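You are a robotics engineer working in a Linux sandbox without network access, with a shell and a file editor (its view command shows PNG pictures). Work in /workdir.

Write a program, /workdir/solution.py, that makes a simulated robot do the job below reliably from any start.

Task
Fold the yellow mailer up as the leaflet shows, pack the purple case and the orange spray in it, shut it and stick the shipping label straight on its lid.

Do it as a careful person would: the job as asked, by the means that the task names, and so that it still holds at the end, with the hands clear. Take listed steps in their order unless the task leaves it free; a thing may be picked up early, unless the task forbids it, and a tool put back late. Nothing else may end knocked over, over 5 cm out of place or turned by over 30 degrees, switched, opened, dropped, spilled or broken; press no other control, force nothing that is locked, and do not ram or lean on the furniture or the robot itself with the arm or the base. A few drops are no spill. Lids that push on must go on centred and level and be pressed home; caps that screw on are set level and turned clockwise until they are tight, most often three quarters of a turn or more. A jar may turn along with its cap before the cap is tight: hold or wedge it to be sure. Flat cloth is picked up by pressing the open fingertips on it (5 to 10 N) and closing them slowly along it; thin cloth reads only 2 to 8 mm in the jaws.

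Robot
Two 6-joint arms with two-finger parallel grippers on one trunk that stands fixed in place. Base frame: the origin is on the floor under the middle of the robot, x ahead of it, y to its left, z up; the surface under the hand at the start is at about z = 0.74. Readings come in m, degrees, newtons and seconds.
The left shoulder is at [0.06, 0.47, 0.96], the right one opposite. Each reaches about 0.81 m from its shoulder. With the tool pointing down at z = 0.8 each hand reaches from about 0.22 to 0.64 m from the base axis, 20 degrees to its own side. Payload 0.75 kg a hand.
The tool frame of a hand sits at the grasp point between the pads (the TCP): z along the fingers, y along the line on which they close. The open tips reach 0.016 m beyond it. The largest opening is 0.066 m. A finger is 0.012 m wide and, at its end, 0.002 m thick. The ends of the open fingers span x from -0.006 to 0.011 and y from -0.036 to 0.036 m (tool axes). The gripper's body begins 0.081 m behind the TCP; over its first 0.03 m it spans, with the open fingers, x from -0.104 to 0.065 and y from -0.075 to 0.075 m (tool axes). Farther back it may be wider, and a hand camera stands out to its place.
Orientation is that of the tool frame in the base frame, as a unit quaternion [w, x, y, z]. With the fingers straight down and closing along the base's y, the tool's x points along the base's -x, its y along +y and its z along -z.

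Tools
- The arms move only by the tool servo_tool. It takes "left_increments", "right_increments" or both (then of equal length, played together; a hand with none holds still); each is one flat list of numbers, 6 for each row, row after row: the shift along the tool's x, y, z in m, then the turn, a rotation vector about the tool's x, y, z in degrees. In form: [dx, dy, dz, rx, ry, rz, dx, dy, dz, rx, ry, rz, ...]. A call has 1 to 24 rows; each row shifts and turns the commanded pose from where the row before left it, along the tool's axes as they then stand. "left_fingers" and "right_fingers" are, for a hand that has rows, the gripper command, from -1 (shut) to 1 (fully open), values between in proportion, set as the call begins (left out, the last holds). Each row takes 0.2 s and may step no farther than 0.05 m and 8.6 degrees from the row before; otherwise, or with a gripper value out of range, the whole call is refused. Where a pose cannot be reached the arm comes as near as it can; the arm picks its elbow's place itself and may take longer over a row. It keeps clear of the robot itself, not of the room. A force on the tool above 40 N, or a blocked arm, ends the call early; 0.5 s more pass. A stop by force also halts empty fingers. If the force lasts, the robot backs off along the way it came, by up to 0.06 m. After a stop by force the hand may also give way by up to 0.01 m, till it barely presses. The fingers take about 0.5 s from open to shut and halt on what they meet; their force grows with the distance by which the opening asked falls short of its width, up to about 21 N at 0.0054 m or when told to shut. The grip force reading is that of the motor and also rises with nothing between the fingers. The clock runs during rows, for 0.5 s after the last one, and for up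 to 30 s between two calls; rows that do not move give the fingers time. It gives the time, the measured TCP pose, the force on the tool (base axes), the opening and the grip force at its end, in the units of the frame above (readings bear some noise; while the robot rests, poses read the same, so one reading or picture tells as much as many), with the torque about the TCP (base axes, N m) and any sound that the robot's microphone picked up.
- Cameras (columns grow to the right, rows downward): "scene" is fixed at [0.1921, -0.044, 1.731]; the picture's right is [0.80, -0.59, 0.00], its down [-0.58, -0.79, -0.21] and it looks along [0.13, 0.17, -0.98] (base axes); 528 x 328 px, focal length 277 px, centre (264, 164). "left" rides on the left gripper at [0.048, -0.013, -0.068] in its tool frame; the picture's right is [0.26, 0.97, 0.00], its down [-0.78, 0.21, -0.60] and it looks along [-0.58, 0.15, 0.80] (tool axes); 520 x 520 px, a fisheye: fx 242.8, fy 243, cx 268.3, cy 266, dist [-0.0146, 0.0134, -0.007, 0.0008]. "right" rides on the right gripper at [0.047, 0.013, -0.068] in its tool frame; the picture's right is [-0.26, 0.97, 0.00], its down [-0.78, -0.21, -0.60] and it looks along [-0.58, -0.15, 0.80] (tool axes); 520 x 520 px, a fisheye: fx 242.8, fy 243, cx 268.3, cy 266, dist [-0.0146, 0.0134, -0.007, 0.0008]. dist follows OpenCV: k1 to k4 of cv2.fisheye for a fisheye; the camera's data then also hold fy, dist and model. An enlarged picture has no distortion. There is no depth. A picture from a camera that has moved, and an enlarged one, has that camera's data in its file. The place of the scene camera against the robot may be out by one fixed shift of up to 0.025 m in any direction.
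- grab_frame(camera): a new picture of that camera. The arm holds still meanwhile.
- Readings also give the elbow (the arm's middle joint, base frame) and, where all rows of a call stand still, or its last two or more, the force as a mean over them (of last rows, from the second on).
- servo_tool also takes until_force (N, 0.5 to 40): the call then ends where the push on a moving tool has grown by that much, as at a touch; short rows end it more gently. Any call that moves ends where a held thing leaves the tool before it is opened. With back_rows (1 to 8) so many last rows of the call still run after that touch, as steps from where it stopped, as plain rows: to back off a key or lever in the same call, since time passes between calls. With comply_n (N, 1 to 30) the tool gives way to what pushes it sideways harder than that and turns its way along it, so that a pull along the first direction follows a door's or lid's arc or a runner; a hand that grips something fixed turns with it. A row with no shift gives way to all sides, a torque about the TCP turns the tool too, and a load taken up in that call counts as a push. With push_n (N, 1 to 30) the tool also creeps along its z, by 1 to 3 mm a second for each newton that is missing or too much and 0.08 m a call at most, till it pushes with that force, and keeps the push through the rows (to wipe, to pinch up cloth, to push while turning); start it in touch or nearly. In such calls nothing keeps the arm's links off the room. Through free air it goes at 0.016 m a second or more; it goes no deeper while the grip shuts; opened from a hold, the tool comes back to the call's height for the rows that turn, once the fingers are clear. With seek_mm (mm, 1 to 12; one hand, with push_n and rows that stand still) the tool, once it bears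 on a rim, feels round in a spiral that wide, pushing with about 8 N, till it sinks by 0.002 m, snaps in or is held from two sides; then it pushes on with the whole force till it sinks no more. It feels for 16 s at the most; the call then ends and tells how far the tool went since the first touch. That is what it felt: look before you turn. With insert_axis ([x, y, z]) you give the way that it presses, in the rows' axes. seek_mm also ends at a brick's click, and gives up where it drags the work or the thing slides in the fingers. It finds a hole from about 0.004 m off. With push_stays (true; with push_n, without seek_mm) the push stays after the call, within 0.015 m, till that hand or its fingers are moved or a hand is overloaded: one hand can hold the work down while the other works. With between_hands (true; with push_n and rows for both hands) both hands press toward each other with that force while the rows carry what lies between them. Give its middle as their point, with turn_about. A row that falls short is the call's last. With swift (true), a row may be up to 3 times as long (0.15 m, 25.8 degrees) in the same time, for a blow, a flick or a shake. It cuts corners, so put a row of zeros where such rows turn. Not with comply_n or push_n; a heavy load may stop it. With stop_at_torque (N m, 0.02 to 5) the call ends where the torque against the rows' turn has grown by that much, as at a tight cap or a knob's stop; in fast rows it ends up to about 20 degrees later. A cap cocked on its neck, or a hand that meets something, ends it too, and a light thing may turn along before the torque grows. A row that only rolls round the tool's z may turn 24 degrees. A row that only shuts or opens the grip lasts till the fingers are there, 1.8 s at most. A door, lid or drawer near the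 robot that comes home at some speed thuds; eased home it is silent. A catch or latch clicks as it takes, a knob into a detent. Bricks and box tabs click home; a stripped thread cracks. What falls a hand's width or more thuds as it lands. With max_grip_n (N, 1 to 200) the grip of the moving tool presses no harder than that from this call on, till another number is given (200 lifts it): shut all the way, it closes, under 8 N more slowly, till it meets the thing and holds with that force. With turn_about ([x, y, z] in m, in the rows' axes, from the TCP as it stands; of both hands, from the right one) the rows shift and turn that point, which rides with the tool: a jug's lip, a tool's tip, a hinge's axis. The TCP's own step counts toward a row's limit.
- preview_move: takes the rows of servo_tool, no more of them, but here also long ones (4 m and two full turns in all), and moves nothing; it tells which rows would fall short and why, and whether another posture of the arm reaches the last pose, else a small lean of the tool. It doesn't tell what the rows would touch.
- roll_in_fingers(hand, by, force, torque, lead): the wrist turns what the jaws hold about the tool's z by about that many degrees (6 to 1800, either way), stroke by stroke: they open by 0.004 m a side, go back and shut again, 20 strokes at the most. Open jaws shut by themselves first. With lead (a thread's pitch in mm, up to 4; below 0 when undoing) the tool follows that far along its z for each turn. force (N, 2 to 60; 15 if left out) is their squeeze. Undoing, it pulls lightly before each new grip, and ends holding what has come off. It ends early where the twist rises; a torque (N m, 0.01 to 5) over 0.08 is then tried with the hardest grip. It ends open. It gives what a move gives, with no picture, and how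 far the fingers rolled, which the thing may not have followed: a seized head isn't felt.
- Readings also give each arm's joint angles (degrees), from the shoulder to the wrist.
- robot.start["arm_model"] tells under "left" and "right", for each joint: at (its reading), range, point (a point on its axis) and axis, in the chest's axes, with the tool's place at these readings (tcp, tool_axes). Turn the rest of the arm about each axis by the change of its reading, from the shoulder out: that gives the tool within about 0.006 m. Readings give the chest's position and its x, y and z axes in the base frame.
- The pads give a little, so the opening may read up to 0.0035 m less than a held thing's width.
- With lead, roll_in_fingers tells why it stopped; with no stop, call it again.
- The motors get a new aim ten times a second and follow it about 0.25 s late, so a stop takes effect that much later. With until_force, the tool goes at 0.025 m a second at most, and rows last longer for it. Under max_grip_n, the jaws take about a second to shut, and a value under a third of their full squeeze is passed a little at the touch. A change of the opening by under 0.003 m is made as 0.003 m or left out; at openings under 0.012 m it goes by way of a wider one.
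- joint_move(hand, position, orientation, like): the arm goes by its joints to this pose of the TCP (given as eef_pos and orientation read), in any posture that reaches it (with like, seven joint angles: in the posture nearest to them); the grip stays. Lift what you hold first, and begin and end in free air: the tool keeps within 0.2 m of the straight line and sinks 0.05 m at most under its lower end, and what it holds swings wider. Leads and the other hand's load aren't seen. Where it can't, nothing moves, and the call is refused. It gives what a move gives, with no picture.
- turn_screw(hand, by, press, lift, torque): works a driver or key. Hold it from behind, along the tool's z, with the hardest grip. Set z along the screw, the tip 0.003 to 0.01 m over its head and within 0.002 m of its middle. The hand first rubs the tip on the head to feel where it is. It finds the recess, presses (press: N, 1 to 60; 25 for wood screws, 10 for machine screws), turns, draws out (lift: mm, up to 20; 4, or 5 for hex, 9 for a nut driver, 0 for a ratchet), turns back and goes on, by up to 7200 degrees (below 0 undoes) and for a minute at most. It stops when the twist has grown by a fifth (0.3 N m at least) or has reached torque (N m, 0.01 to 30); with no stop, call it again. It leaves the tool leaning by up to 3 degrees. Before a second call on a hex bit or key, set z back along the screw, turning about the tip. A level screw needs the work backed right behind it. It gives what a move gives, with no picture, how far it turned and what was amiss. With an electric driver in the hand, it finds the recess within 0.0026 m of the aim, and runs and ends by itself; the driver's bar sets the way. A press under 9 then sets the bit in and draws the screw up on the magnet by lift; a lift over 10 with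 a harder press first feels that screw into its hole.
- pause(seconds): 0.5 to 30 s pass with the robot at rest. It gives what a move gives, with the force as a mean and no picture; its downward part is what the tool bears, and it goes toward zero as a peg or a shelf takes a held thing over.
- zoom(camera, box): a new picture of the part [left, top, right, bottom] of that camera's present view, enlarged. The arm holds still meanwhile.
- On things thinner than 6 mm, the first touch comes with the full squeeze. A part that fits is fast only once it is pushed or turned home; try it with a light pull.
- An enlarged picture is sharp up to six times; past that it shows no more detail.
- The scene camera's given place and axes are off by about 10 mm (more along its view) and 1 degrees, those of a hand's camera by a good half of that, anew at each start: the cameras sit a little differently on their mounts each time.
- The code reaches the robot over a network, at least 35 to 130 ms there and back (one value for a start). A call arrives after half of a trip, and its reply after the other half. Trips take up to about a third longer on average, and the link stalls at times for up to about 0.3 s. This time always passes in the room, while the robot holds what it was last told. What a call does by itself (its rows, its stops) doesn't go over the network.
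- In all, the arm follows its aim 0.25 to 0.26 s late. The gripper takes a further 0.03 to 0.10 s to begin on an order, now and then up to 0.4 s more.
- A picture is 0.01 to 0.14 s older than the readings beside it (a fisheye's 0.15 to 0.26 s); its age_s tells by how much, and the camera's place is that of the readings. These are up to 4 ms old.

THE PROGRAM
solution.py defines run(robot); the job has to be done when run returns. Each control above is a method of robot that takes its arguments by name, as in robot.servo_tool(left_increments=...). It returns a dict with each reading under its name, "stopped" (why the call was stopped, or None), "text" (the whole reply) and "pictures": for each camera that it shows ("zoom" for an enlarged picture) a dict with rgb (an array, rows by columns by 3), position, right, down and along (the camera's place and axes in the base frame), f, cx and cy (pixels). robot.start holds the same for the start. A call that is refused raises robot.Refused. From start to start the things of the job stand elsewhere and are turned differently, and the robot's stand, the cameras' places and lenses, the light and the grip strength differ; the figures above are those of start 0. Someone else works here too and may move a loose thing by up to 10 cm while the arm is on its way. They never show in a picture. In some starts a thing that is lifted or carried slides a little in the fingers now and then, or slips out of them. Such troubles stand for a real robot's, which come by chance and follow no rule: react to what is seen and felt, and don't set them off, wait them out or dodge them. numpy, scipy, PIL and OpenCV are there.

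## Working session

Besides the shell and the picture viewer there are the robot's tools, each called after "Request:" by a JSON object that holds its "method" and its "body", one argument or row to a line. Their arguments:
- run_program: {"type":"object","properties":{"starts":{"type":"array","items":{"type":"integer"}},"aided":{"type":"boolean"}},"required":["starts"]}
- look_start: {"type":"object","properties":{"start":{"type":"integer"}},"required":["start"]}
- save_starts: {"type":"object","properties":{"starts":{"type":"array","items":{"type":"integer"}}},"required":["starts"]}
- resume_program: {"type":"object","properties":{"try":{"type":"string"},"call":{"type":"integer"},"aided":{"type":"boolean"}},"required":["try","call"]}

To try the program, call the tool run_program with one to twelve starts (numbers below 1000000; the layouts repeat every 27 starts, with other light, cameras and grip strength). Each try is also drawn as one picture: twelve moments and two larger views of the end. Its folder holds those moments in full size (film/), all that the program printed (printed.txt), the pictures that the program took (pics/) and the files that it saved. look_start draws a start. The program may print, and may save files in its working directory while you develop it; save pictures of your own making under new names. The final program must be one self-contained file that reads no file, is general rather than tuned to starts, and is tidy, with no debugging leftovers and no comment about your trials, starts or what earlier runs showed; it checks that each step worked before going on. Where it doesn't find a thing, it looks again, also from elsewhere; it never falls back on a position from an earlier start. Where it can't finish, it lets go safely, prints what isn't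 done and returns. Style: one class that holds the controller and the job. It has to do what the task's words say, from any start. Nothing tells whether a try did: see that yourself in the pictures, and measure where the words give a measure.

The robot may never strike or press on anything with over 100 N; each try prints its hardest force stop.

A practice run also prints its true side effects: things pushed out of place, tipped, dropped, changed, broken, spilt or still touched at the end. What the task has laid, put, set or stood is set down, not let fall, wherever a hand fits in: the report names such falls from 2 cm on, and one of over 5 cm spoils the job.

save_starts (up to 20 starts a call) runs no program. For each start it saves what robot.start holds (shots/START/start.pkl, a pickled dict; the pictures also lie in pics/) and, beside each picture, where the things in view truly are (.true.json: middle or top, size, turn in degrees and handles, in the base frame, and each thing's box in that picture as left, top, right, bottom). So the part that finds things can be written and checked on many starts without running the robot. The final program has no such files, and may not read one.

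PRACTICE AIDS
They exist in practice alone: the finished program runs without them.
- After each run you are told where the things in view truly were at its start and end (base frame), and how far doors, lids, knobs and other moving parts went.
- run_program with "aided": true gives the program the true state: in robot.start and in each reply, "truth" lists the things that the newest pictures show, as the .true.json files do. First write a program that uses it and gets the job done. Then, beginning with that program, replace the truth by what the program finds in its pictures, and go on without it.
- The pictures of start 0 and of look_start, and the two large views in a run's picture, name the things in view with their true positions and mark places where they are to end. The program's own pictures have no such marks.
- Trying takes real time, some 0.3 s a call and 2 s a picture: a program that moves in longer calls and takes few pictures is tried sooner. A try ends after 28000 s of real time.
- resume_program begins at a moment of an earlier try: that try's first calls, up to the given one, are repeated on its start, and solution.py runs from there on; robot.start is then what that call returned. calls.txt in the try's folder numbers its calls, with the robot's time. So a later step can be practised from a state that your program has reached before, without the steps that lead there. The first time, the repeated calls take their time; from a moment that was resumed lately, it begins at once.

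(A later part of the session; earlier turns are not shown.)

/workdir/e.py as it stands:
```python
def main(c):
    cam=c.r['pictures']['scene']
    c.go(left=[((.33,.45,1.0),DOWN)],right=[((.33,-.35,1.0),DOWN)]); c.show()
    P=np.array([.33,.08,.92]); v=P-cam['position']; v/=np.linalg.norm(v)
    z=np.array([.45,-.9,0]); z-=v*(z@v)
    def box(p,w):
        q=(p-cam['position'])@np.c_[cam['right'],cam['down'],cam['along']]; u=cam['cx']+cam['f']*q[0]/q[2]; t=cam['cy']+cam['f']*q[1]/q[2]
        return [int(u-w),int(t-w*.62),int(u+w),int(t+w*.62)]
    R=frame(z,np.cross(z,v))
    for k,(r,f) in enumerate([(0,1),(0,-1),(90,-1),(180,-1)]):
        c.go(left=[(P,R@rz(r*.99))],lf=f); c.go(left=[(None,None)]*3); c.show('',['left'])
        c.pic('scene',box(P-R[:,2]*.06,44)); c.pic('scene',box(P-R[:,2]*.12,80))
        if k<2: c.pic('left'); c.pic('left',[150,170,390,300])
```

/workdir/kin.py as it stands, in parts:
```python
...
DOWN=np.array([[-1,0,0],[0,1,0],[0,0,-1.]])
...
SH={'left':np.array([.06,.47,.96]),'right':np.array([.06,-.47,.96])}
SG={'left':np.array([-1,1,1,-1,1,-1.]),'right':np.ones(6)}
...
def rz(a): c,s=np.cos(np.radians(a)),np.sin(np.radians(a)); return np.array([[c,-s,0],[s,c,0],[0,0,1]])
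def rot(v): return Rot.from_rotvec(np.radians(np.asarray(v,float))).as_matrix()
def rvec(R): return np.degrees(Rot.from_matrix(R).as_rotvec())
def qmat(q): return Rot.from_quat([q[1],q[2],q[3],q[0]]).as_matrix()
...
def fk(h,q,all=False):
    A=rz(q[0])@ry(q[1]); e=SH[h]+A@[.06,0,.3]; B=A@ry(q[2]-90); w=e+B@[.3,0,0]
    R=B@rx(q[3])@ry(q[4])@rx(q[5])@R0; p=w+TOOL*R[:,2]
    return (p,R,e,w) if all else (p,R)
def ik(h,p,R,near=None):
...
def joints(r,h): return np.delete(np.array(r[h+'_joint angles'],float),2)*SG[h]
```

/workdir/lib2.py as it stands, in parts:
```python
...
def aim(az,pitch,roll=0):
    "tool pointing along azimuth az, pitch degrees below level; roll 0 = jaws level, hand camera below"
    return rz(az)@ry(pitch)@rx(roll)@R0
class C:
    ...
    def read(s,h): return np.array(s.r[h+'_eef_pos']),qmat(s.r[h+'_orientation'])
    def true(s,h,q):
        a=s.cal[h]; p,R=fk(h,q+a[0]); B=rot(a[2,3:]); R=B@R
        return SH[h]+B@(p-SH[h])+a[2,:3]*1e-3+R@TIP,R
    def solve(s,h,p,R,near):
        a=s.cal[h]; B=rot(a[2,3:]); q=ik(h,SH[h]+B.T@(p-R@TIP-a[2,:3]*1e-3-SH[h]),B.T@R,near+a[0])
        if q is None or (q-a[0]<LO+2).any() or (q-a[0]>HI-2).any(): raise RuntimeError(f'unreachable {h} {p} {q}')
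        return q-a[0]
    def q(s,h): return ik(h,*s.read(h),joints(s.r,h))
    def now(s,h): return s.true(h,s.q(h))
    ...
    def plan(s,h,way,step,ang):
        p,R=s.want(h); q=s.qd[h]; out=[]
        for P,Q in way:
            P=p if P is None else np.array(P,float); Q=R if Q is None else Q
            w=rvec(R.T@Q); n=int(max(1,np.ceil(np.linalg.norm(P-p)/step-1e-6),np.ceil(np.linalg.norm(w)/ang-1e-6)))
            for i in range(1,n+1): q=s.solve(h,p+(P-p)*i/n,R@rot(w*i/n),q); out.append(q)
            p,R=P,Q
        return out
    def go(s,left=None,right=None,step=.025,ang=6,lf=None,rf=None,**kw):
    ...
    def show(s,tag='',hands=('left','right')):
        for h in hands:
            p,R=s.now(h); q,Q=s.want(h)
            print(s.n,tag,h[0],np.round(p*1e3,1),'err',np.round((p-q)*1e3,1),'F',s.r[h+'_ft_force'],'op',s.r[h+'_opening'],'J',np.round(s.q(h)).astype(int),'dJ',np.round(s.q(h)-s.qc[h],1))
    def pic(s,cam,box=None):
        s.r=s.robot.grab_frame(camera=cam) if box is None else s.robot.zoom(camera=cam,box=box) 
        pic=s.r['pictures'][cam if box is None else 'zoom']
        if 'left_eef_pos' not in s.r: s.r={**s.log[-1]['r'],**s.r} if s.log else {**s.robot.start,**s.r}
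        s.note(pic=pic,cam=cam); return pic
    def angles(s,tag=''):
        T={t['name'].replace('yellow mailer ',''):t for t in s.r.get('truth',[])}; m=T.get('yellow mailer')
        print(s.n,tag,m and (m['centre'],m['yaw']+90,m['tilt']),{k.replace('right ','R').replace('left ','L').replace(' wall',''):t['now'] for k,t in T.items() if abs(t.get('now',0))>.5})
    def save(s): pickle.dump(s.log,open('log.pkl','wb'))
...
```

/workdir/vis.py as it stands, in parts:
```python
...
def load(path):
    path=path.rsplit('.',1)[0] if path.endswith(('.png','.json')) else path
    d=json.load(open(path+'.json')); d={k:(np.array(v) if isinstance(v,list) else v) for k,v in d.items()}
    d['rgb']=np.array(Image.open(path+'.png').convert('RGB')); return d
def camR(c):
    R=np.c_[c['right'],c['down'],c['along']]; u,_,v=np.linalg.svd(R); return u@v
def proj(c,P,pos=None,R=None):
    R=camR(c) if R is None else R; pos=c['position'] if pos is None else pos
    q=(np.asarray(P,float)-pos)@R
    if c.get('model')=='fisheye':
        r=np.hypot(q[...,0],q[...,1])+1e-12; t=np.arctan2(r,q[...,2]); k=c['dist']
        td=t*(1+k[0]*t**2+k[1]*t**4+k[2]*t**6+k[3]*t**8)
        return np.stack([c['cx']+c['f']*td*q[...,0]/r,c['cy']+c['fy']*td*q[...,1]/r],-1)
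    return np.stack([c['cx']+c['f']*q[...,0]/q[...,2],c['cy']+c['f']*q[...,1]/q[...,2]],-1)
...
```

Request:
{"method": "run_program", "body": {
  "starts": [0]
}}

```text
start 0: the program ran to its end; ended at 3 s after 1 calls; force stops 0; side effects: none; picture: runs/009_start0/film.png
truly, at the start (base frame, m): yellow mailer middle [0.3, 0.076, 0.749], turned -90.0 degrees; purple case middle [0.306, 0.376, 0.759], turned -174.0 degrees; yellow mailer inside top [0.304, 0.076, 0.751], turned -90.0 degrees; orange spray middle [0.539, 0.348, 0.765], turned -96.0 degrees; shipping label middle [0.41, -0.236, 0.823], turned -90.0 degrees; yellow mailer right back ear middle [0.389, -0.035, 0.749], turned to 0.0 degrees (shut 90.0, open 0.0); yellow mailer right outer wall middle [0.3, -0.044, 0.749], turned to 0.0 degrees (shut 90.0, open 0.0); yellow mailer right wall top middle [0.3, -0.079, 0.749], turned to -0.0 degrees (shut 90.0, open 0.0); yellow mailer right inner wall middle [0.3, -0.113, 0.749], turned to -0.0 degrees (shut 90.0, open 0.0); yellow mailer back wall middle [0.391, 0.076, 0.749], turned to -0.0 degrees (shut 90.0, open 0.0); packing board middle [0.392, 0.076, 0.744], turned -90.0 degrees; yellow mailer right lid wing middle [0.48, -0.024, 0.749], turned to 0.0 degrees (shut 90.0, open 0.0); yellow mailer right front ear middle [0.211, -0.035, 0.749], turned to -0.0 degrees (shut 90.0, open 0.0); yellow mailer lid middle [0.479, 0.076, 0.749], turned to 0.0 degrees (shut 90.0, open 0.0); yellow mailer front wall middle [0.21, 0.076, 0.749], turned to 0.0 degrees (shut 90.0, open 0.0); label feeder middle [0.453, -0.236, 0.785], turned -90.0 degrees
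truly, at the end (base frame, m): yellow mailer middle [0.3, 0.076, 0.749], turned -90.0 degrees; purple case middle [0.306, 0.376, 0.759], turned -174.0 degrees; yellow mailer inside top [0.304, 0.076, 0.751], turned -90.0 degrees; orange spray middle [0.539, 0.348, 0.765], turned -96.0 degrees; shipping label middle [0.41, -0.236, 0.823], turned -90.0 degrees; label feeder middle [0.453, -0.236, 0.785], turned -90.0 degrees; yellow mailer left inner wall middle [0.3, 0.265, 0.749], turned to -0.0 degrees (shut 90.0, open 0.0); yellow mailer left wall top middle [0.3, 0.231, 0.749], turned to -0.0 degrees (shut 90.0, open 0.0); yellow mailer right inner wall middle [0.3, -0.113, 0.749], turned to -0.0 degrees (shut 90.0, open 0.0); yellow mailer left outer wall middle [0.3, 0.196, 0.749], turned to 0.0 degrees (shut 90.0, open 0.0); yellow mailer left back ear middle [0.389, 0.187, 0.749], turned to 0.0 degrees (shut 90.0, open 0.0); yellow mailer right wall top middle [0.3, -0.079, 0.749], turned to -0.0 degrees (shut 90.0, open 0.0); yellow mailer left front ear middle [0.211, 0.187, 0.749], turned to -0.0 degrees (shut 90.0, open 0.0); yellow mailer right outer wall middle [0.3, -0.044, 0.749], turned to 0.0 degrees (shut 90.0, open 0.0); yellow mailer left lid wing middle [0.48, 0.176, 0.749], turned to 0.0 degrees (shut 90.0, open 0.0); yellow mailer right back ear middle [0.389, -0.035, 0.749], turned to 0.0 degrees (shut 90.0, open 0.0)
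truly, parts that move: yellow mailer right back ear turns from 90 (shut) to 0 (open) degrees: 0 at the start, 0 to 0 on the way, 0 at the end; yellow mailer right outer wall turns from 90 (shut) to 0 (open) degrees: 0 at the start, 0 to 0 on the way, 0 at the end; yellow mailer right wall top turns from 90 (shut) to 0 (open) degrees: -0 at the start, -0 to -0 on the way, -0 at the end; yellow mailer right inner wall turns from 90 (shut) to 0 (open) degrees: -0 at the start, -0 to -0 on the way, -0 at the end; yellow mailer back wall turns from 90 (shut) to 0 (open) degrees: -0 at the start, -0 to -0 on the way, -0 at the end; yellow mailer right lid wing turns from 90 (shut) to 0 (open) degrees: 0 at the start, 0 to 0 on the way, 0 at the end; yellow mailer right front ear turns from 90 (shut) to 0 (open) degrees: -0 at the start, -0 to -0 on the way, -0 at the end; yellow mailer lid turns from 90 (shut) to 0 (open) degrees: 0 at the start, 0 to 0 on the way, 0 at the end
1  l [330.  448.6 999.3] err [ 0.  -1.4 -0.7] F [10.0, -1.4, 3.4] op 0.066 J [ -2 -16 116  -4  80  -3] dJ [-0.2  0.7 -0.2 -0.2  0.  -0.2]
1  r [ 329.1 -350.3  999.2] err [-0.9 -0.3 -0.8] F [9.5, 5.5, 0.7] op 0.066 J [ 22 -11 111   2  82  24] dJ [-0.3  0.5 -0.   0.5 -0.4 -0.4]
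ERR unreachable left [0.33   0.1774 0.9411] [ -44.7731   -9.66    150.8837 -170.7094   28.4035  173.918 ]
```

```bash
cd /workdir; python3 - <<'E'
s=open('lib2.py').read()
s=s.replace("""        for P,Q in way:
            P=p""","""        for el in way:
            if len(el)==3:
                near=q if el[2] is None else np.array([0,0,90,*el[2]]); g=s.solve(h,np.array(el[0],float),el[1],near); q0=q
                path=[fk(h,q0+(g-q0)*t) for t in np.linspace(0,1,21)]
                n=int(np.ceil(20*max(max(np.linalg.norm(a[0]-b[0])/step,np.linalg.norm(rvec(a[1].T@b[1]))/ang) for a,b in zip(path,path[1:]))))
                n=max(n,int(abs(g-q0).max()/10)+1)
                out+=[q0+(g-q0)*i/n for i in range(1,n+1)]; q=g; p,R=s.true(h,q); continue
            P,Q=el
            P=p""")
open('lib2.py','w').write(s)
s=open('e.py').read()
s=s.replace("[(0,1),(0,-1),(90,-1),(180,-1)]","[(0,1),(0,-1),(90,-1),(-90,-1)]").replace("(P,R@rz(r*.99))]","(P,R@rz(r),(0,-40,0))]").replace("z=np.array([.45,-.9,0])","z=np.array([.55,-.8,0])").replace("[.33,.08,.92]","[.36,.04,.92]")
open('e.py','w').write(s)
E
cat > dry.py <<'E'
"dry run of solution.py with a perfect stand-in robot: catches crashes and unreachable poses"
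import sys,pickle,numpy as np,os
from kin import *
class Dry:
    class Refused(Exception): pass
    def __init__(s,start): s.start=start; s.r=dict(start); s.q={h:joints(start,h) for h in SH}; s.P={h:(np.array(start[h+'_eef_pos']),qmat(start[h+'_orientation'])) for h in SH}
    def servo_tool(s,**a):
        r=dict(s.r)
        for h in SH:
            p,R=s.P[h]
            for row in np.reshape(a.get(h+'_increments',[]),(-1,6)):
                if np.linalg.norm(row[:3])>.05 or np.linalg.norm(row[3:])>8.6: print('REFUSED',h,row)
                p=p+R@row[:3]; R=R@rot(row[3:]); s.q[h]=ik(h,p,R,s.q[h])
            s.P[h]=(p,R); x=Rot.from_matrix(R).as_quat()
            r[h+'_eef_pos']=list(p); r[h+'_orientation']=[x[3],*x[:3]]; r[h+'_joint angles']=list(np.insert(s.q[h]*SG[h],2,0))
        s.r=r; return r
    def grab_frame(s,camera): return {**s.r,'pictures':s.pics}
    def zoom(s,camera,box): return {**s.r,'pictures':{'zoom':s.pics[camera]}}
    def pause(s,seconds): return s.r
if __name__=='__main__':
    g={}; exec(open('solution.py').read(),g); st=pickle.load(open(f'shots/{sys.argv[1] if len(sys.argv)>1 else 0}/start.pkl','rb')); pics=st['pictures']
    if g.get('RESUME'):
        st=[l for l in pickle.load(open(f"runs/{g['RESUME'][0]}/log.pkl",'rb')) if l['n']==g['RESUME'][1]][0]['r']; st['pictures']=pics
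    d=Dry(st); d.pics=pics; os.chdir('tmp'); g['run'](d)
E
cat kin.py lib2.py e.py > solution.py; python3 dry.py
```

```text
1  l [ 328.7  450.3 1001.1] err [-1.3  0.3  1.1] F [-0.3, 0.2, -0.8] op 0.066 J [ -2 -17 116  -4  79  -3] dJ [-0. -0.  0. -0.  0.  0.]
1  r [ 327.3 -351.5 1001.8] err [-2.7 -1.5  1.8] F [0.1, 0.1, 0.2] op 0.066 J [ 23 -11 111   1  83  24] dJ [-0. -0.  0. -0.  0. -0.]
4  l [356.6  40.3 914.1] err [-3.4  0.3 -5.9] F [-0.3, 0.2, -0.8] op 0.066 J [-54  30 130  -1 -72  13] dJ [ 0. -0.  0. -0.  0. -0.]
10  l [356.6  40.3 914.1] err [-3.4  0.3 -5.9] F [-0.3, 0.2, -0.8] op 0.066 J [-54  30 130  -1 -72  13] dJ [ 0.  0.  0.  0.  0. -0.]
16  l [356.6  40.3 914.1] err [-3.4  0.3 -5.9] F [-0.3, 0.2, -0.8] op 0.066 J [-54  30 130  -1 -72 103] dJ [ 0.  0.  0.  0. -0. -0.]
21  l [356.6  40.3 914.1] err [-3.4  0.3 -5.9] F [-0.3, 0.2, -0.8] op 0.066 J [-54  30 130  -1 -72 -77] dJ [ 0. -0.  0.  0. -0. -0.]
```

Request:
{"method": "run_program", "body": {
  "starts": [0]
}}

```text
start 0: the program ran to its end; ended at 29 s after 23 calls; force stops 0; side effects: none; picture: runs/010_start0/film.png
truly, at the start (base frame, m): yellow mailer middle [0.3, 0.076, 0.749], turned -90.0 degrees; purple case middle [0.306, 0.376, 0.759], turned -174.0 degrees; yellow mailer inside top [0.304, 0.076, 0.751], turned -90.0 degrees; orange spray middle [0.539, 0.348, 0.765], turned -96.0 degrees; shipping label middle [0.41, -0.236, 0.823], turned -90.0 degrees; yellow mailer right back ear middle [0.389, -0.035, 0.749], turned to 0.0 degrees (shut 90.0, open 0.0); yellow mailer right outer wall middle [0.3, -0.044, 0.749], turned to 0.0 degrees (shut 90.0, open 0.0); yellow mailer right wall top middle [0.3, -0.079, 0.749], turned to -0.0 degrees (shut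 90.0, open 0.0); yellow mailer right inner wall middle [0.3, -0.113, 0.749], turned to -0.0 degrees (shut 90.0, open 0.0); yellow mailer back wall middle [0.391, 0.076, 0.749], turned to -0.0 degrees (shut 90.0, open 0.0); packing board middle [0.392, 0.076, 0.744], turned -90.0 degrees; yellow mailer right lid wing middle [0.48, -0.024, 0.749], turned to 0.0 degrees (shut 90.0, open 0.0); yellow mailer right front ear middle [0.211, -0.035, 0.749], turned to -0.0 degrees (shut 90.0, open 0.0); yellow mailer lid middle [0.479, 0.076, 0.749], turned to 0.0 degrees (shut 90.0, open 0.0); yellow mailer front wall middle [0.21, 0.076, 0.749], turned to 0.0 degrees (shut 90.0, open 0.0); label feeder middle [0.453, -0.236, 0.785], turned -90.0 degrees
truly, at the end (base frame, m): yellow mailer middle [0.3, 0.076, 0.749], turned -90.0 degrees; purple case middle [0.306, 0.376, 0.759], turned -174.0 degrees; yellow mailer inside top [0.304, 0.076, 0.751], turned -90.0 degrees; orange spray middle [0.539, 0.348, 0.765], turned -96.0 degrees; shipping label middle [0.41, -0.236, 0.823], turned -90.0 degrees; yellow mailer back wall middle [0.391, 0.076, 0.749], turned to -0.0 degrees (shut 90.0, open 0.0); packing board middle [0.392, 0.076, 0.744], turned -90.0 degrees; yellow mailer right back ear middle [0.389, -0.035, 0.749], turned to 0.0 degrees (shut 90.0, open 0.0); yellow mailer right outer wall middle [0.3, -0.044, 0.749], turned to 0.0 degrees (shut 90.0, open 0.0); yellow mailer lid middle [0.479, 0.076, 0.749], turned to 0.0 degrees (shut 90.0, open 0.0); yellow mailer left back ear middle [0.389, 0.187, 0.749], turned to 0.0 degrees (shut 90.0, open 0.0); yellow mailer right wall top middle [0.3, -0.079, 0.749], turned to -0.0 degrees (shut 90.0, open 0.0); yellow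 mailer front wall middle [0.21, 0.076, 0.749], turned to 0.0 degrees (shut 90.0, open 0.0); yellow mailer left outer wall middle [0.3, 0.196, 0.749], turned to 0.0 degrees (shut 90.0, open 0.0); yellow mailer right lid wing middle [0.48, -0.024, 0.749], turned to 0.0 degrees (shut 90.0, open 0.0); yellow mailer right front ear middle [0.211, -0.035, 0.749], turned to -0.0 degrees (shut 90.0, open 0.0)
truly, parts that move: yellow mailer right back ear turns from 90 (shut) to 0 (open) degrees: 0 at the start, 0 to 0 on the way, 0 at the end; yellow mailer right outer wall turns from 90 (shut) to 0 (open) degrees: 0 at the start, 0 to 0 on the way, 0 at the end; yellow mailer right wall top turns from 90 (shut) to 0 (open) degrees: -0 at the start, -0 to -0 on the way, -0 at the end; yellow mailer right inner wall turns from 90 (shut) to 0 (open) degrees: -0 at the start, -0 to -0 on the way, -0 at the end; yellow mailer back wall turns from 90 (shut) to 0 (open) degrees: -0 at the start, -0 to -0 on the way, -0 at the end; yellow mailer right lid wing turns from 90 (shut) to 0 (open) degrees: 0 at the start, 0 to 0 on the way, 0 at the end; yellow mailer right front ear turns from 90 (shut) to 0 (open) degrees: -0 at the start, -0 to -0 on the way, -0 at the end; yellow mailer lid turns from 90 (shut) to 0 (open) degrees: 0 at the start, 0 to 0 on the way, 0 at the end
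1  l [330.  448.6 999.3] err [ 0.  -1.4 -0.7] F [10.0, -1.4, 3.4] op 0.066 J [ -2 -16 116  -4  80  -3] dJ [-0.2  0.7 -0.2 -0.2  0.  -0.2]
1  r [ 329.1 -350.3  999.2] err [-0.9 -0.3 -0.8] F [9.5, 5.5, 0.7] op 0.066 J [ 22 -11 111   2  82  24] dJ [-0.3  0.5 -0.   0.5 -0.4 -0.4]
4  l [359.4  39.5 918.2] err [-0.6 -0.5 -1.8] F [3.3, -2.3, 4.8] op 0.066 J [-54  29 130  -1 -71  14] dJ [ 0.2 -0.5 -0.4 -0.   0.6  0.3]
10  l [358.7  39.7 917.4] err [-1.3 -0.3 -2.6] F [0.6, -2.0, 3.1] op 0.0 J [-54  29 130  -2 -71  14] dJ [ 0.1 -0.5 -0.3 -0.1  0.7  0.4]
16  l [358.6  40.2 915.8] err [-1.4  0.2 -4.2] F [-0.3, -0.2, 4.3] op 0.0 J [-53  30 130  -1 -71 104] dJ [ 0.3 -0.2 -0.2  0.2  0.5  0.5]
21  l [358.3  40.3 915.4] err [-1.7  0.3 -4.6] F [0.4, 0.4, -0.3] op 0.0 J [-54  30 130  -1 -72 -76] dJ [ 0.2 -0.1 -0.2  0.1  0.2  0.7]
```

```bash
cd /workdir; cat > pv.py <<'E'
"montage of the pictures in the last run's log: pv.py [run] [cols] [scale] [indices]"
import sys,pickle,glob,numpy as np
from PIL import Image,ImageDraw
run=sorted(glob.glob('runs/*'))[-1] if len(sys.argv)<2 or sys.argv[1]=='-' else glob.glob(f'runs/{sys.argv[1]}_*')[0]
L=[l for l in pickle.load(open(run+'/log.pkl','rb')) if 'pic' in l]
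cols=int(sys.argv[2]) if len(sys.argv)>2 else 3; sc=float(sys.argv[3]) if len(sys.argv)>3 else 1
if len(sys.argv)>4: L=eval('[l for i,l in enumerate(L) for n,cam in [(l["n"],l["cam"])] if '+sys.argv[4]+']')
ims=[Image.fromarray(l['pic']['rgb']) for l in L]
w=int(528*sc); rows=[ims[i:i+cols] for i in range(0,len(ims),cols)]; hs=[int(max(i.height for i in r)*sc) for r in rows]
W=Image.new('RGB',(w*cols,sum(hs))); D=ImageDraw.Draw(W)
for k,(i,l) in enumerate(zip(ims,L)):
    o=((k%cols)*w,sum(hs[:k//cols])); W.paste(i.resize((int(i.width*sc),int(i.height*sc)),Image.LANCZOS),o); D.text((o[0]+3,o[1]+3),str(l['n']),fill=(255,0,0),font_size=16)
W.save('tmp/a.png'); print(run,W.size)
E
python3 pv.py - 4 .95
```

```text
runs/010_start0 (2004, 1299)
```

View /workdir/tmp/a.png

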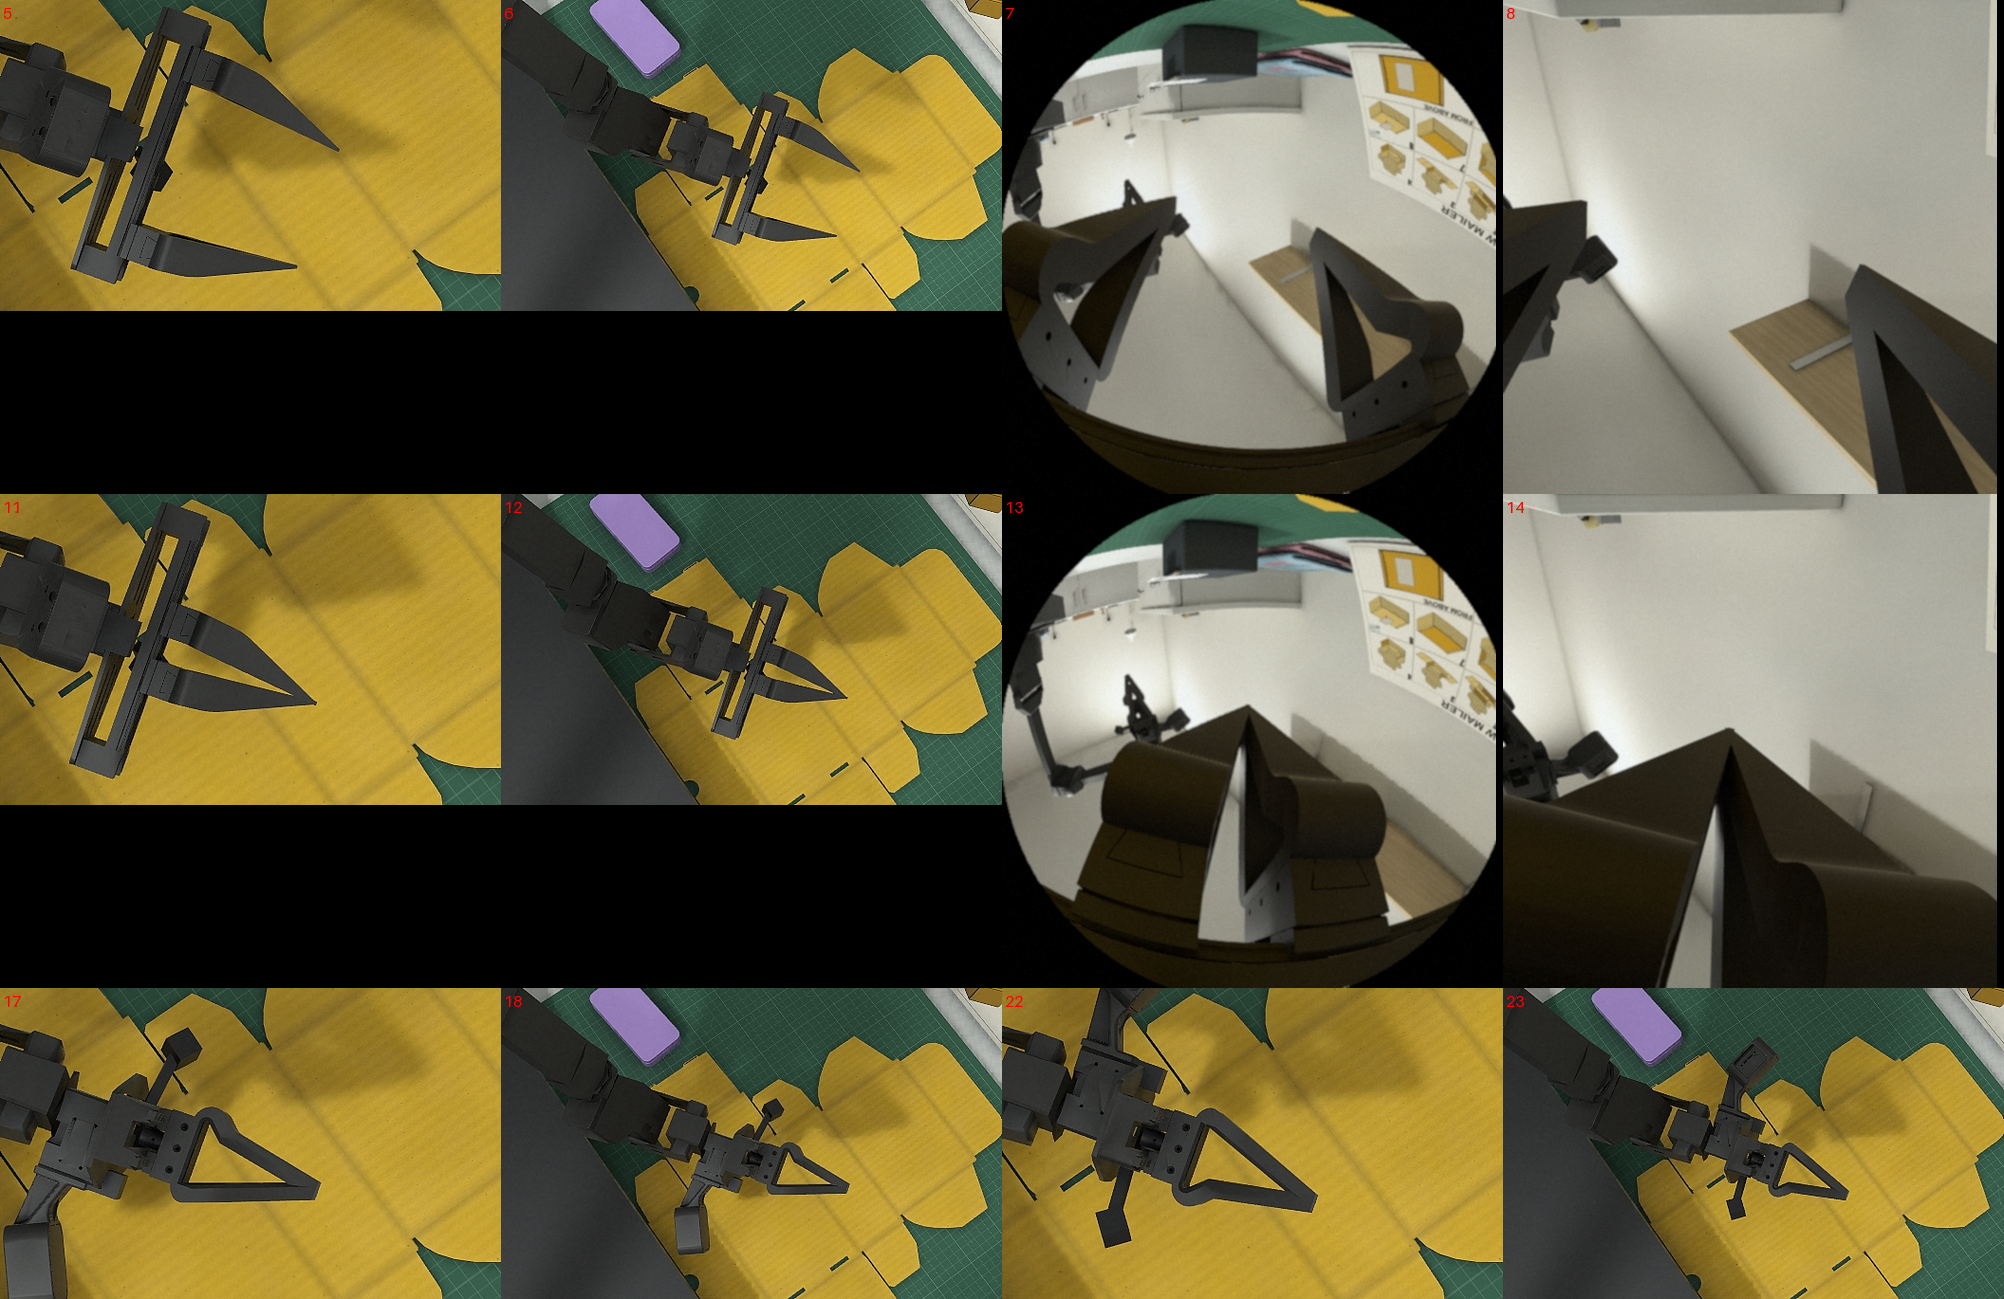

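```bash
cd /workdir; cat > tmp/grip.py <<'E'
import sys; sys.path.insert(0,'.')
from vis import *; from kin import *
import pickle
exec(open('lib2.py').read())
log=pickle.load(open('runs/010_start0/log.pkl','rb')); L={l['n']:l for l in log}
a=np.array([-15.6225978,-5.7717376,12.54216168,19.91743117]); c=L[5]['pic']; Rn=camR(c)
R=Rot.from_rotvec(a[:3]*.001).as_matrix()@Rn; M=np.array([.28,.088,.748]); p=M-R@Rn.T@(M-c['position'])*(1+a[3]*.001)
cen=np.array([.60-1445.69*.00025+.0415,.33-971.78*.00025+.00095]); p[:2]+=np.array([.3,.076])-cen
class Rb: pass
rb=Rb(); rb.start=L[4]['r']; cc=C(rb); ims=[]
for n,ax in[(11,1),(17,0)]:
    cc.r=L[n]['r']; P,Q=cc.now('left')
    zs=np.arange(-.24,.02,.00025); ts=np.arange(-.11,.11,.00025) if ax else np.arange(-.13,.09,.00025)
    T,Z=np.meshgrid(ts,zs,indexing='ij'); X=P+T[...,None]*Q[:,ax]+Z[...,None]*Q[:,2]; out=None
    for k in(n+1,n):
        c=L[k]['pic']; uv=proj(c,X,p,R).astype(np.float32); im=cv2.remap(c['rgb'],uv[...,0],uv[...,1],cv2.INTER_CUBIC); m=(uv[...,0]>1)&(uv[...,1]>1)&(uv[...,0]<526)&(uv[...,1]<326)
        if out is None: out=im
        else: out[m]=im[m]
    out=(255*(out/255.)**.7).astype(np.uint8)
    for v in range(-240,20,20): x=int((v*1e-3-zs[0])/.00025); out[::3,x]=(255,0,0); cv2.putText(out,str(v),(x,12),0,.45,(255,0,0))
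    for v in range(-120,120,20):
        y=int((v*1e-3-ts[0])/.00025)
        if 0<=y<len(ts): out[y,::3]=(255,0,0); cv2.putText(out,str(v),(0,y),0,.45,(255,0,0))
    ims.append(out)
Image.fromarray(np.hstack(ims)).save('tmp/a.png')
E
python3 tmp/grip.py
```

```text
(no output)
```

View /workdir/tmp/a.png

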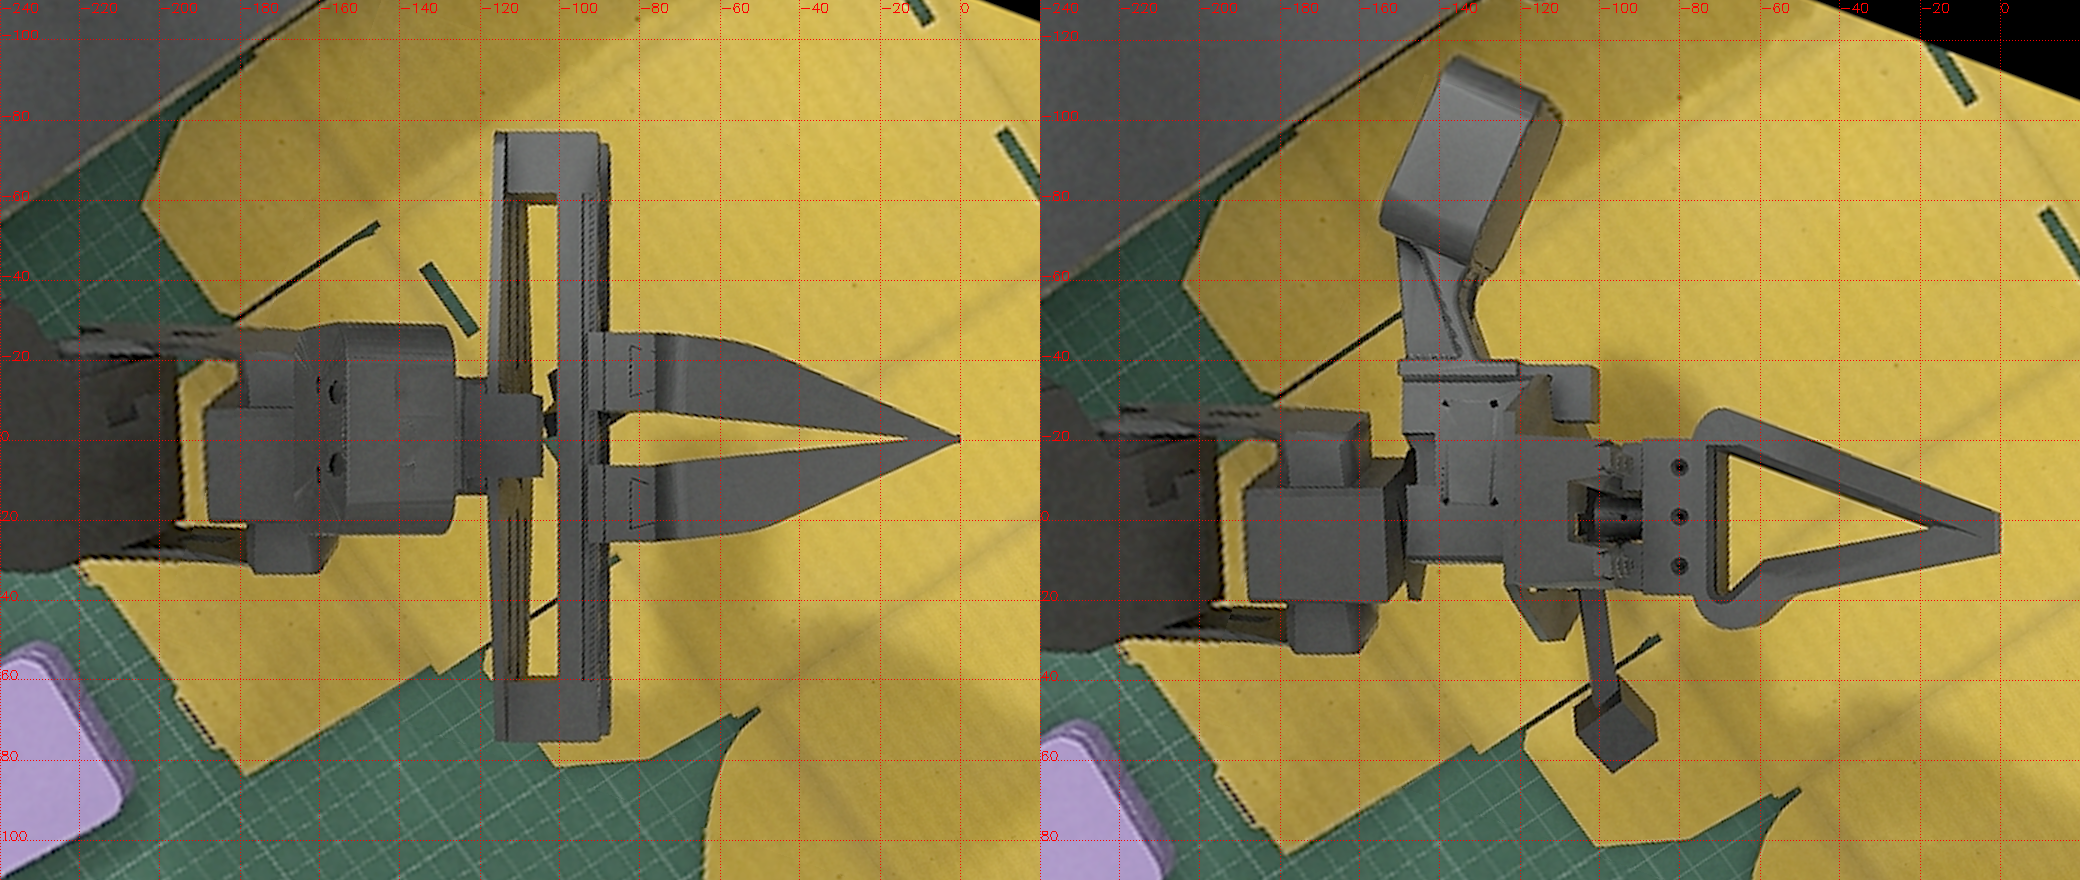

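```bash
cd /workdir
cat >> lib2.py <<'E'
def at(P,R,y=0,*k): return (np.array(P,float)-R@[.0035,y,0],R,*k)
E
cat > e.py <<'E'
M=np.array([.3,.076,.748])
BOX=[190,110,370,250]
def main(c):
    R=aim(60,32,90); H=aim(-70,65,0)
    c.go(left=[at(M+[0,.04,.08],H,0,(0,40,0))],right=[((.3,-.15,.98),DOWN),at(M+[-.01,-.24,.06],R,-.033,(0,-30,90))],lf=-1,rf=1); c.show()
    c.go(left=[at(M+[0,.04,.003],H)],right=[at(M+[-.01,-.24,.004],R,-.033)],step=.01); c.show()
    c.go(left=[at(M+[0,.04,-.005],H)],right=[at(M+[-.01,-.24,-.003],R,-.033)],step=.005); c.show()
    for y in(-.225,-.215,-.205,-.19):
        c.go(right=[at(M+[-.01,y,-.003],R,-.033)],step=.004); c.show(); c.pic('right'); c.angles()
    for a in(15,30,45,60,75,90):
        c.go(right=[at(M+[-.01,-.088-.105*np.cos(np.radians(a)),.105*np.sin(np.radians(a))],R,-.033)],step=.01); c.show('',['right']); c.pic('right'); c.angles()
    c.pic('scene',BOX);c.angles()
    c.go(right=[at(M+[-.01,-.17,.13],R,-.033)],step=.01); c.pic('right'); c.angles()
    c.go(right=[(None,None)]*20); c.pic('right'); c.angles()
E
cat kin.py lib2.py e.py > solution.py; python3 dry.py | cut -c1-150 | head -30
```

```text
1  l [297.8 114.7 823.7] err [-3.2  1.7 -5.8] F [-0.3, 0.2, -0.8] op 0.066 J [-52  14 122 -22  21  34] dJ [-0. -0.  0. -0. -0.  0.]
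1  r [ 300.2 -153.2  832.4] err [-1.5 -2.6 -3.6] F [0.1, 0.1, 0.2] op 0.066 J [ 45  14 149 -18 -39  99] dJ [-0.  0.  0. -0.  0.  0.]
2  l [299.3 115.7 747.5] err [-1.8  2.7 -5. ] F [-0.3, 0.2, -0.8] op 0.066 J [-51  27 123 -47   9  60] dJ [-0. -0.  0. -0. -0.  0.]
2  r [ 305.2 -149.2  780.1] err [3.4 1.4 0.1] F [0.1, 0.1, 0.2] op 0.066 J [ 46  29 146 -14 -52  93] dJ [-0.  0. -0. -0. -0.  0.]
3  l [300.7 114.2 740.6] err [-0.4  1.2 -3.9] F [-0.3, 0.2, -0.8] op 0.066 J [-51  28 123 -53   8  66] dJ [-0.  0.  0. -0. -0.  0.]
3  r [ 305.1 -149.2  773. ] err [3.3 1.4 0. ] F [0.1, 0.1, 0.2] op 0.066 J [ 46  31 145 -14 -53  93] dJ [-0.  0.  0. -0. -0.  0.]
4  l [300.7 114.2 740.6] err [-0.4  1.2 -3.9] F [-0.3, 0.2, -0.8] op 0.066 J [-51  28 123 -53   8  66] dJ [-0.  0.  0. -0. -0.  0.]
4  r [ 302.6 -133.5  771.5] err [ 0.9  2.1 -1.5] F [0.1, 0.1, 0.2] op 0.066 J [ 48  31 143 -11 -51  93] dJ [-0. -0.  0. -0. -0.  0.]
5  None {}
6  l [300.7 114.2 740.6] err [-0.4  1.2 -3.9] F [-0.3, 0.2, -0.8] op 0.066 J [-51  28 123 -53   8  66] dJ [-0.  0.  0. -0. -0.  0.]
6  r [ 302.5 -123.5  771.4] err [ 0.7  2.1 -1.6] F [0.1, 0.1, 0.2] op 0.066 J [ 50  31 142 -10 -49  93] dJ [-0.  0.  0. -0. -0. -0.]
7  None {}
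8  l [300.7 114.2 740.6] err [-0.4  1.2 -3.9] F [-0.3, 0.2, -0.8] op 0.066 J [-51  28 123 -53   8  66] dJ [-0.  0.  0. -0. -0.  0.]
8  r [ 302.4 -113.5  771.3] err [ 0.6  2.1 -1.7] F [0.1, 0.1, 0.2] op 0.066 J [ 51  32 140  -9 -48  93] dJ [-0. -0.  0. -0.  0. -0.]
9  None {}
10  l [300.7 114.2 740.6] err [-0.4  1.2 -3.9] F [-0.3, 0.2, -0.8] op 0.066 J [-51  28 123 -53   8  66] dJ [-0.  0.  0. -0. -0.  0.]
10  r [302.2 -98.5 771.1] err [ 0.4  2.1 -1.9] F [0.1, 0.1, 0.2] op 0.066 J [ 54  32 138  -6 -46  93] dJ [-0.  0.  0. -0. -0.  0.]
11  None {}
12  r [ 299.3 -100.   805.6] err [-2.5 -0.   2.5] F [0.1, 0.1, 0.2] op 0.066 J [ 54  24 140  -8 -40  94] dJ [-0.  0.  0.  0. -0. -0.]
13  None {}
14  r [303.5 -85.1 835.7] err [1.8 4.4 7.2] F [0.1, 0.1, 0.2] op 0.066 J [ 55  19 138  -6 -34  95] dJ [-0. -0.  0. -0. -0. -0.]
15  None {}
16  r [303.1 -68.6 858.1] err [1.3 4.2 7.9] F [0.1, 0.1, 0.2] op 0.066 J [ 57  16 135  -4 -28  94] dJ [-0. -0.  0. -0. -0.  0.]
17  None {}
18  r [302.6 -47.  875.5] err [0.9 4.1 8.6] F [0.1, 0.1, 0.2] op 0.066 J [ 59  15 131  -1 -23  93] dJ [-0. -0.  0. -0. -0.  0.]
19  None {}
20  r [301.4 -23.2 875.2] err [-0.4  2.5 -2.2] F [0.1, 0.1, 0.2] op 0.066 J [ 61  17 126   4 -19  89] dJ [-0. -0.  0. -0.  0.  0.]
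21  None {}
22  r [301.    3.9 878.2] err [-0.7  2.5 -2.8] F [0.1, 0.1, 0.2] op 0.066 J [ 63  19 120  11 -16  84] dJ [ 0.  0.  0. -0. -0.  0.]
23  None {}
```

```bash
cd /workdir; sed -i 's/H=aim(-70,65,0)/H=aim(-60,85,0)/' e.py; cat kin.py lib2.py e.py > solution.py; python3 dry.py | grep -E "ERR|REFUSED|Error"
```

```text
(no output)
```

Request:
{"method": "run_program", "body": {
  "starts": [0],
  "aided": true
}}

```text
start 0: the program ran to its end; ended at 9 s after 3 calls; force stops 1, the hardest at 40 N; side effects: none; picture: runs/011_start0/film.png
truly, at the start (base frame, m): yellow mailer middle [0.3, 0.076, 0.749], turned -90.0 degrees; purple case middle [0.306, 0.376, 0.759], turned -174.0 degrees; yellow mailer inside top [0.304, 0.076, 0.751], turned -90.0 degrees; orange spray middle [0.539, 0.348, 0.765], turned -96.0 degrees; shipping label middle [0.41, -0.236, 0.823], turned -90.0 degrees; yellow mailer right back ear middle [0.389, -0.035, 0.749], turned to 0.0 degrees (shut 90.0, open 0.0); yellow mailer right outer wall middle [0.3, -0.044, 0.749], turned to 0.0 degrees (shut 90.0, open 0.0); yellow mailer right wall top middle [0.3, -0.079, 0.749], turned to -0.0 degrees (shut 90.0, open 0.0); yellow mailer right inner wall middle [0.3, -0.113, 0.749], turned to -0.0 degrees (shut 90.0, open 0.0); yellow mailer back wall middle [0.391, 0.076, 0.749], turned to -0.0 degrees (shut 90.0, open 0.0); packing board middle [0.392, 0.076, 0.744], turned -90.0 degrees; yellow mailer right lid wing middle [0.48, -0.024, 0.749], turned to 0.0 degrees (shut 90.0, open 0.0); yellow mailer right front ear middle [0.211, -0.035, 0.749], turned to -0.0 degrees (shut 90.0, open 0.0); yellow mailer lid middle [0.479, 0.076, 0.749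], turned to 0.0 degrees (shut 90.0, open 0.0); yellow mailer front wall middle [0.21, 0.076, 0.749], turned to 0.0 degrees (shut 90.0, open 0.0); label feeder middle [0.453, -0.236, 0.785], turned -90.0 degrees
truly, at the end (base frame, m): yellow mailer middle [0.3, 0.076, 0.749], turned -90.0 degrees; purple case middle [0.306, 0.376, 0.759], turned -174.0 degrees; yellow mailer inside top [0.304, 0.076, 0.751], turned -90.0 degrees; orange spray middle [0.539, 0.348, 0.765], turned -96.0 degrees; shipping label middle [0.41, -0.236, 0.823], turned -90.0 degrees; yellow mailer right inner wall middle [0.3, -0.114, 0.75], turned to -0.0 degrees (shut 90.0, open 0.0); yellow mailer left outer wall middle [0.3, 0.196, 0.75], turned to 0.1 degrees (shut 90.0, open 0.0); yellow mailer right wall top middle [0.3, -0.079, 0.75], turned to -0.0 degrees (shut 90.0, open 0.0); yellow mailer back wall middle [0.391, 0.076, 0.749], turned to 0.0 degrees (shut 90.0, open 0.0); packing board middle [0.392, 0.076, 0.744], turned -90.0 degrees; yellow mailer front wall middle [0.21, 0.076, 0.75], turned to 0.1 degrees (shut 90.0, open 0.0); yellow mailer left back ear middle [0.39, 0.187, 0.75], turned to 0.0 degrees (shut 90.0, open 0.0); yellow mailer left wall top middle [0.3, 0.23, 0.75], turned to -0.0 degrees (shut 90.0, open 0.0); yellow mailer left front ear middle [0.211, 0.187, 0.75], turned to 0.0 degrees (shut 90.0, open 0.0); yellow mailer right outer wall middle [0.3, -0.044, 0.75], turned to 0.1 degrees (shut 90.0, open 0.0); yellow mailer left inner wall middle [0.3, 0.265, 0.75], turned to -0.0 degrees (shut 90.0, open 0.0)
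truly, parts that move: yellow mailer right back ear turns from 90 (shut) to 0 (open) degrees: 0 at the start, 0 to 0 on the way, 0 at the end; yellow mailer right outer wall turns from 90 (shut) to 0 (open) degrees: 0 at the start, 0 to 0.1 on the way, 0.1 at the end; yellow mailer right wall top turns from 90 (shut) to 0 (open) degrees: -0 at the start, -0 to -0 on the way, -0 at the end; yellow mailer right inner wall turns from 90 (shut) to 0 (open) degrees: -0 at the start, -0 to -0 on the way, -0 at the end; yellow mailer back wall turns from 90 (shut) to 0 (open) degrees: -0 at the start, -0 to -0 on the way, 0 at the end; yellow mailer right lid wing turns from 90 (shut) to 0 (open) degrees: 0 at the start, 0 to 0 on the way, 0 at the end; yellow mailer right front ear turns from 90 (shut) to 0 (open) degrees: -0 at the start, -0 to -0 on the way, -0 at the end; yellow mailer lid turns from 90 (shut) to 0 (open) degrees: 0 at the start, 0 to 0 on the way, 0 at the end
1  l [302.5 113.2 825.1] err [ 0.7  0.3 -3.2] F [2.6, -2.0, 4.2] op 0.0 J [-55  22 104  -2  49   4] dJ [ 0.1 -0.1 -0.7  0.8  0.4 -0.8]
1  r [ 302.9 -149.6  840.6] err [1.1 1.  4.6] F [1.1, 3.5, 5.0] op 0.066 J [ 46  13 148 -18 -39  98] dJ [ 0.3 -1.1 -0.4  0.3  0.5 -0.4]
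2  l [303.5 114.6 752.9] err [1.8 1.6 1.6] F [-0.2, 0.9, 18.4] op 0.0 J [-55  31 106  -2  37   4] dJ [ 0.1 -0.8 -0.6  0.9  0.9 -0.4]
2  r [ 305.7 -148.6  784.9] err [3.9 2.1 4.9] F [-2.8, -5.1, 8.8] op 0.066 J [ 46  28 146 -14 -51  93] dJ [-0.  -0.9  0.2 -0.1  0.3  0.3]
STOP stopped in row 2 (left hand): the force on the tool passed its limit at 40 N (the readings are from after the stop); the commanded pose is now the measured one
ERR stop
```

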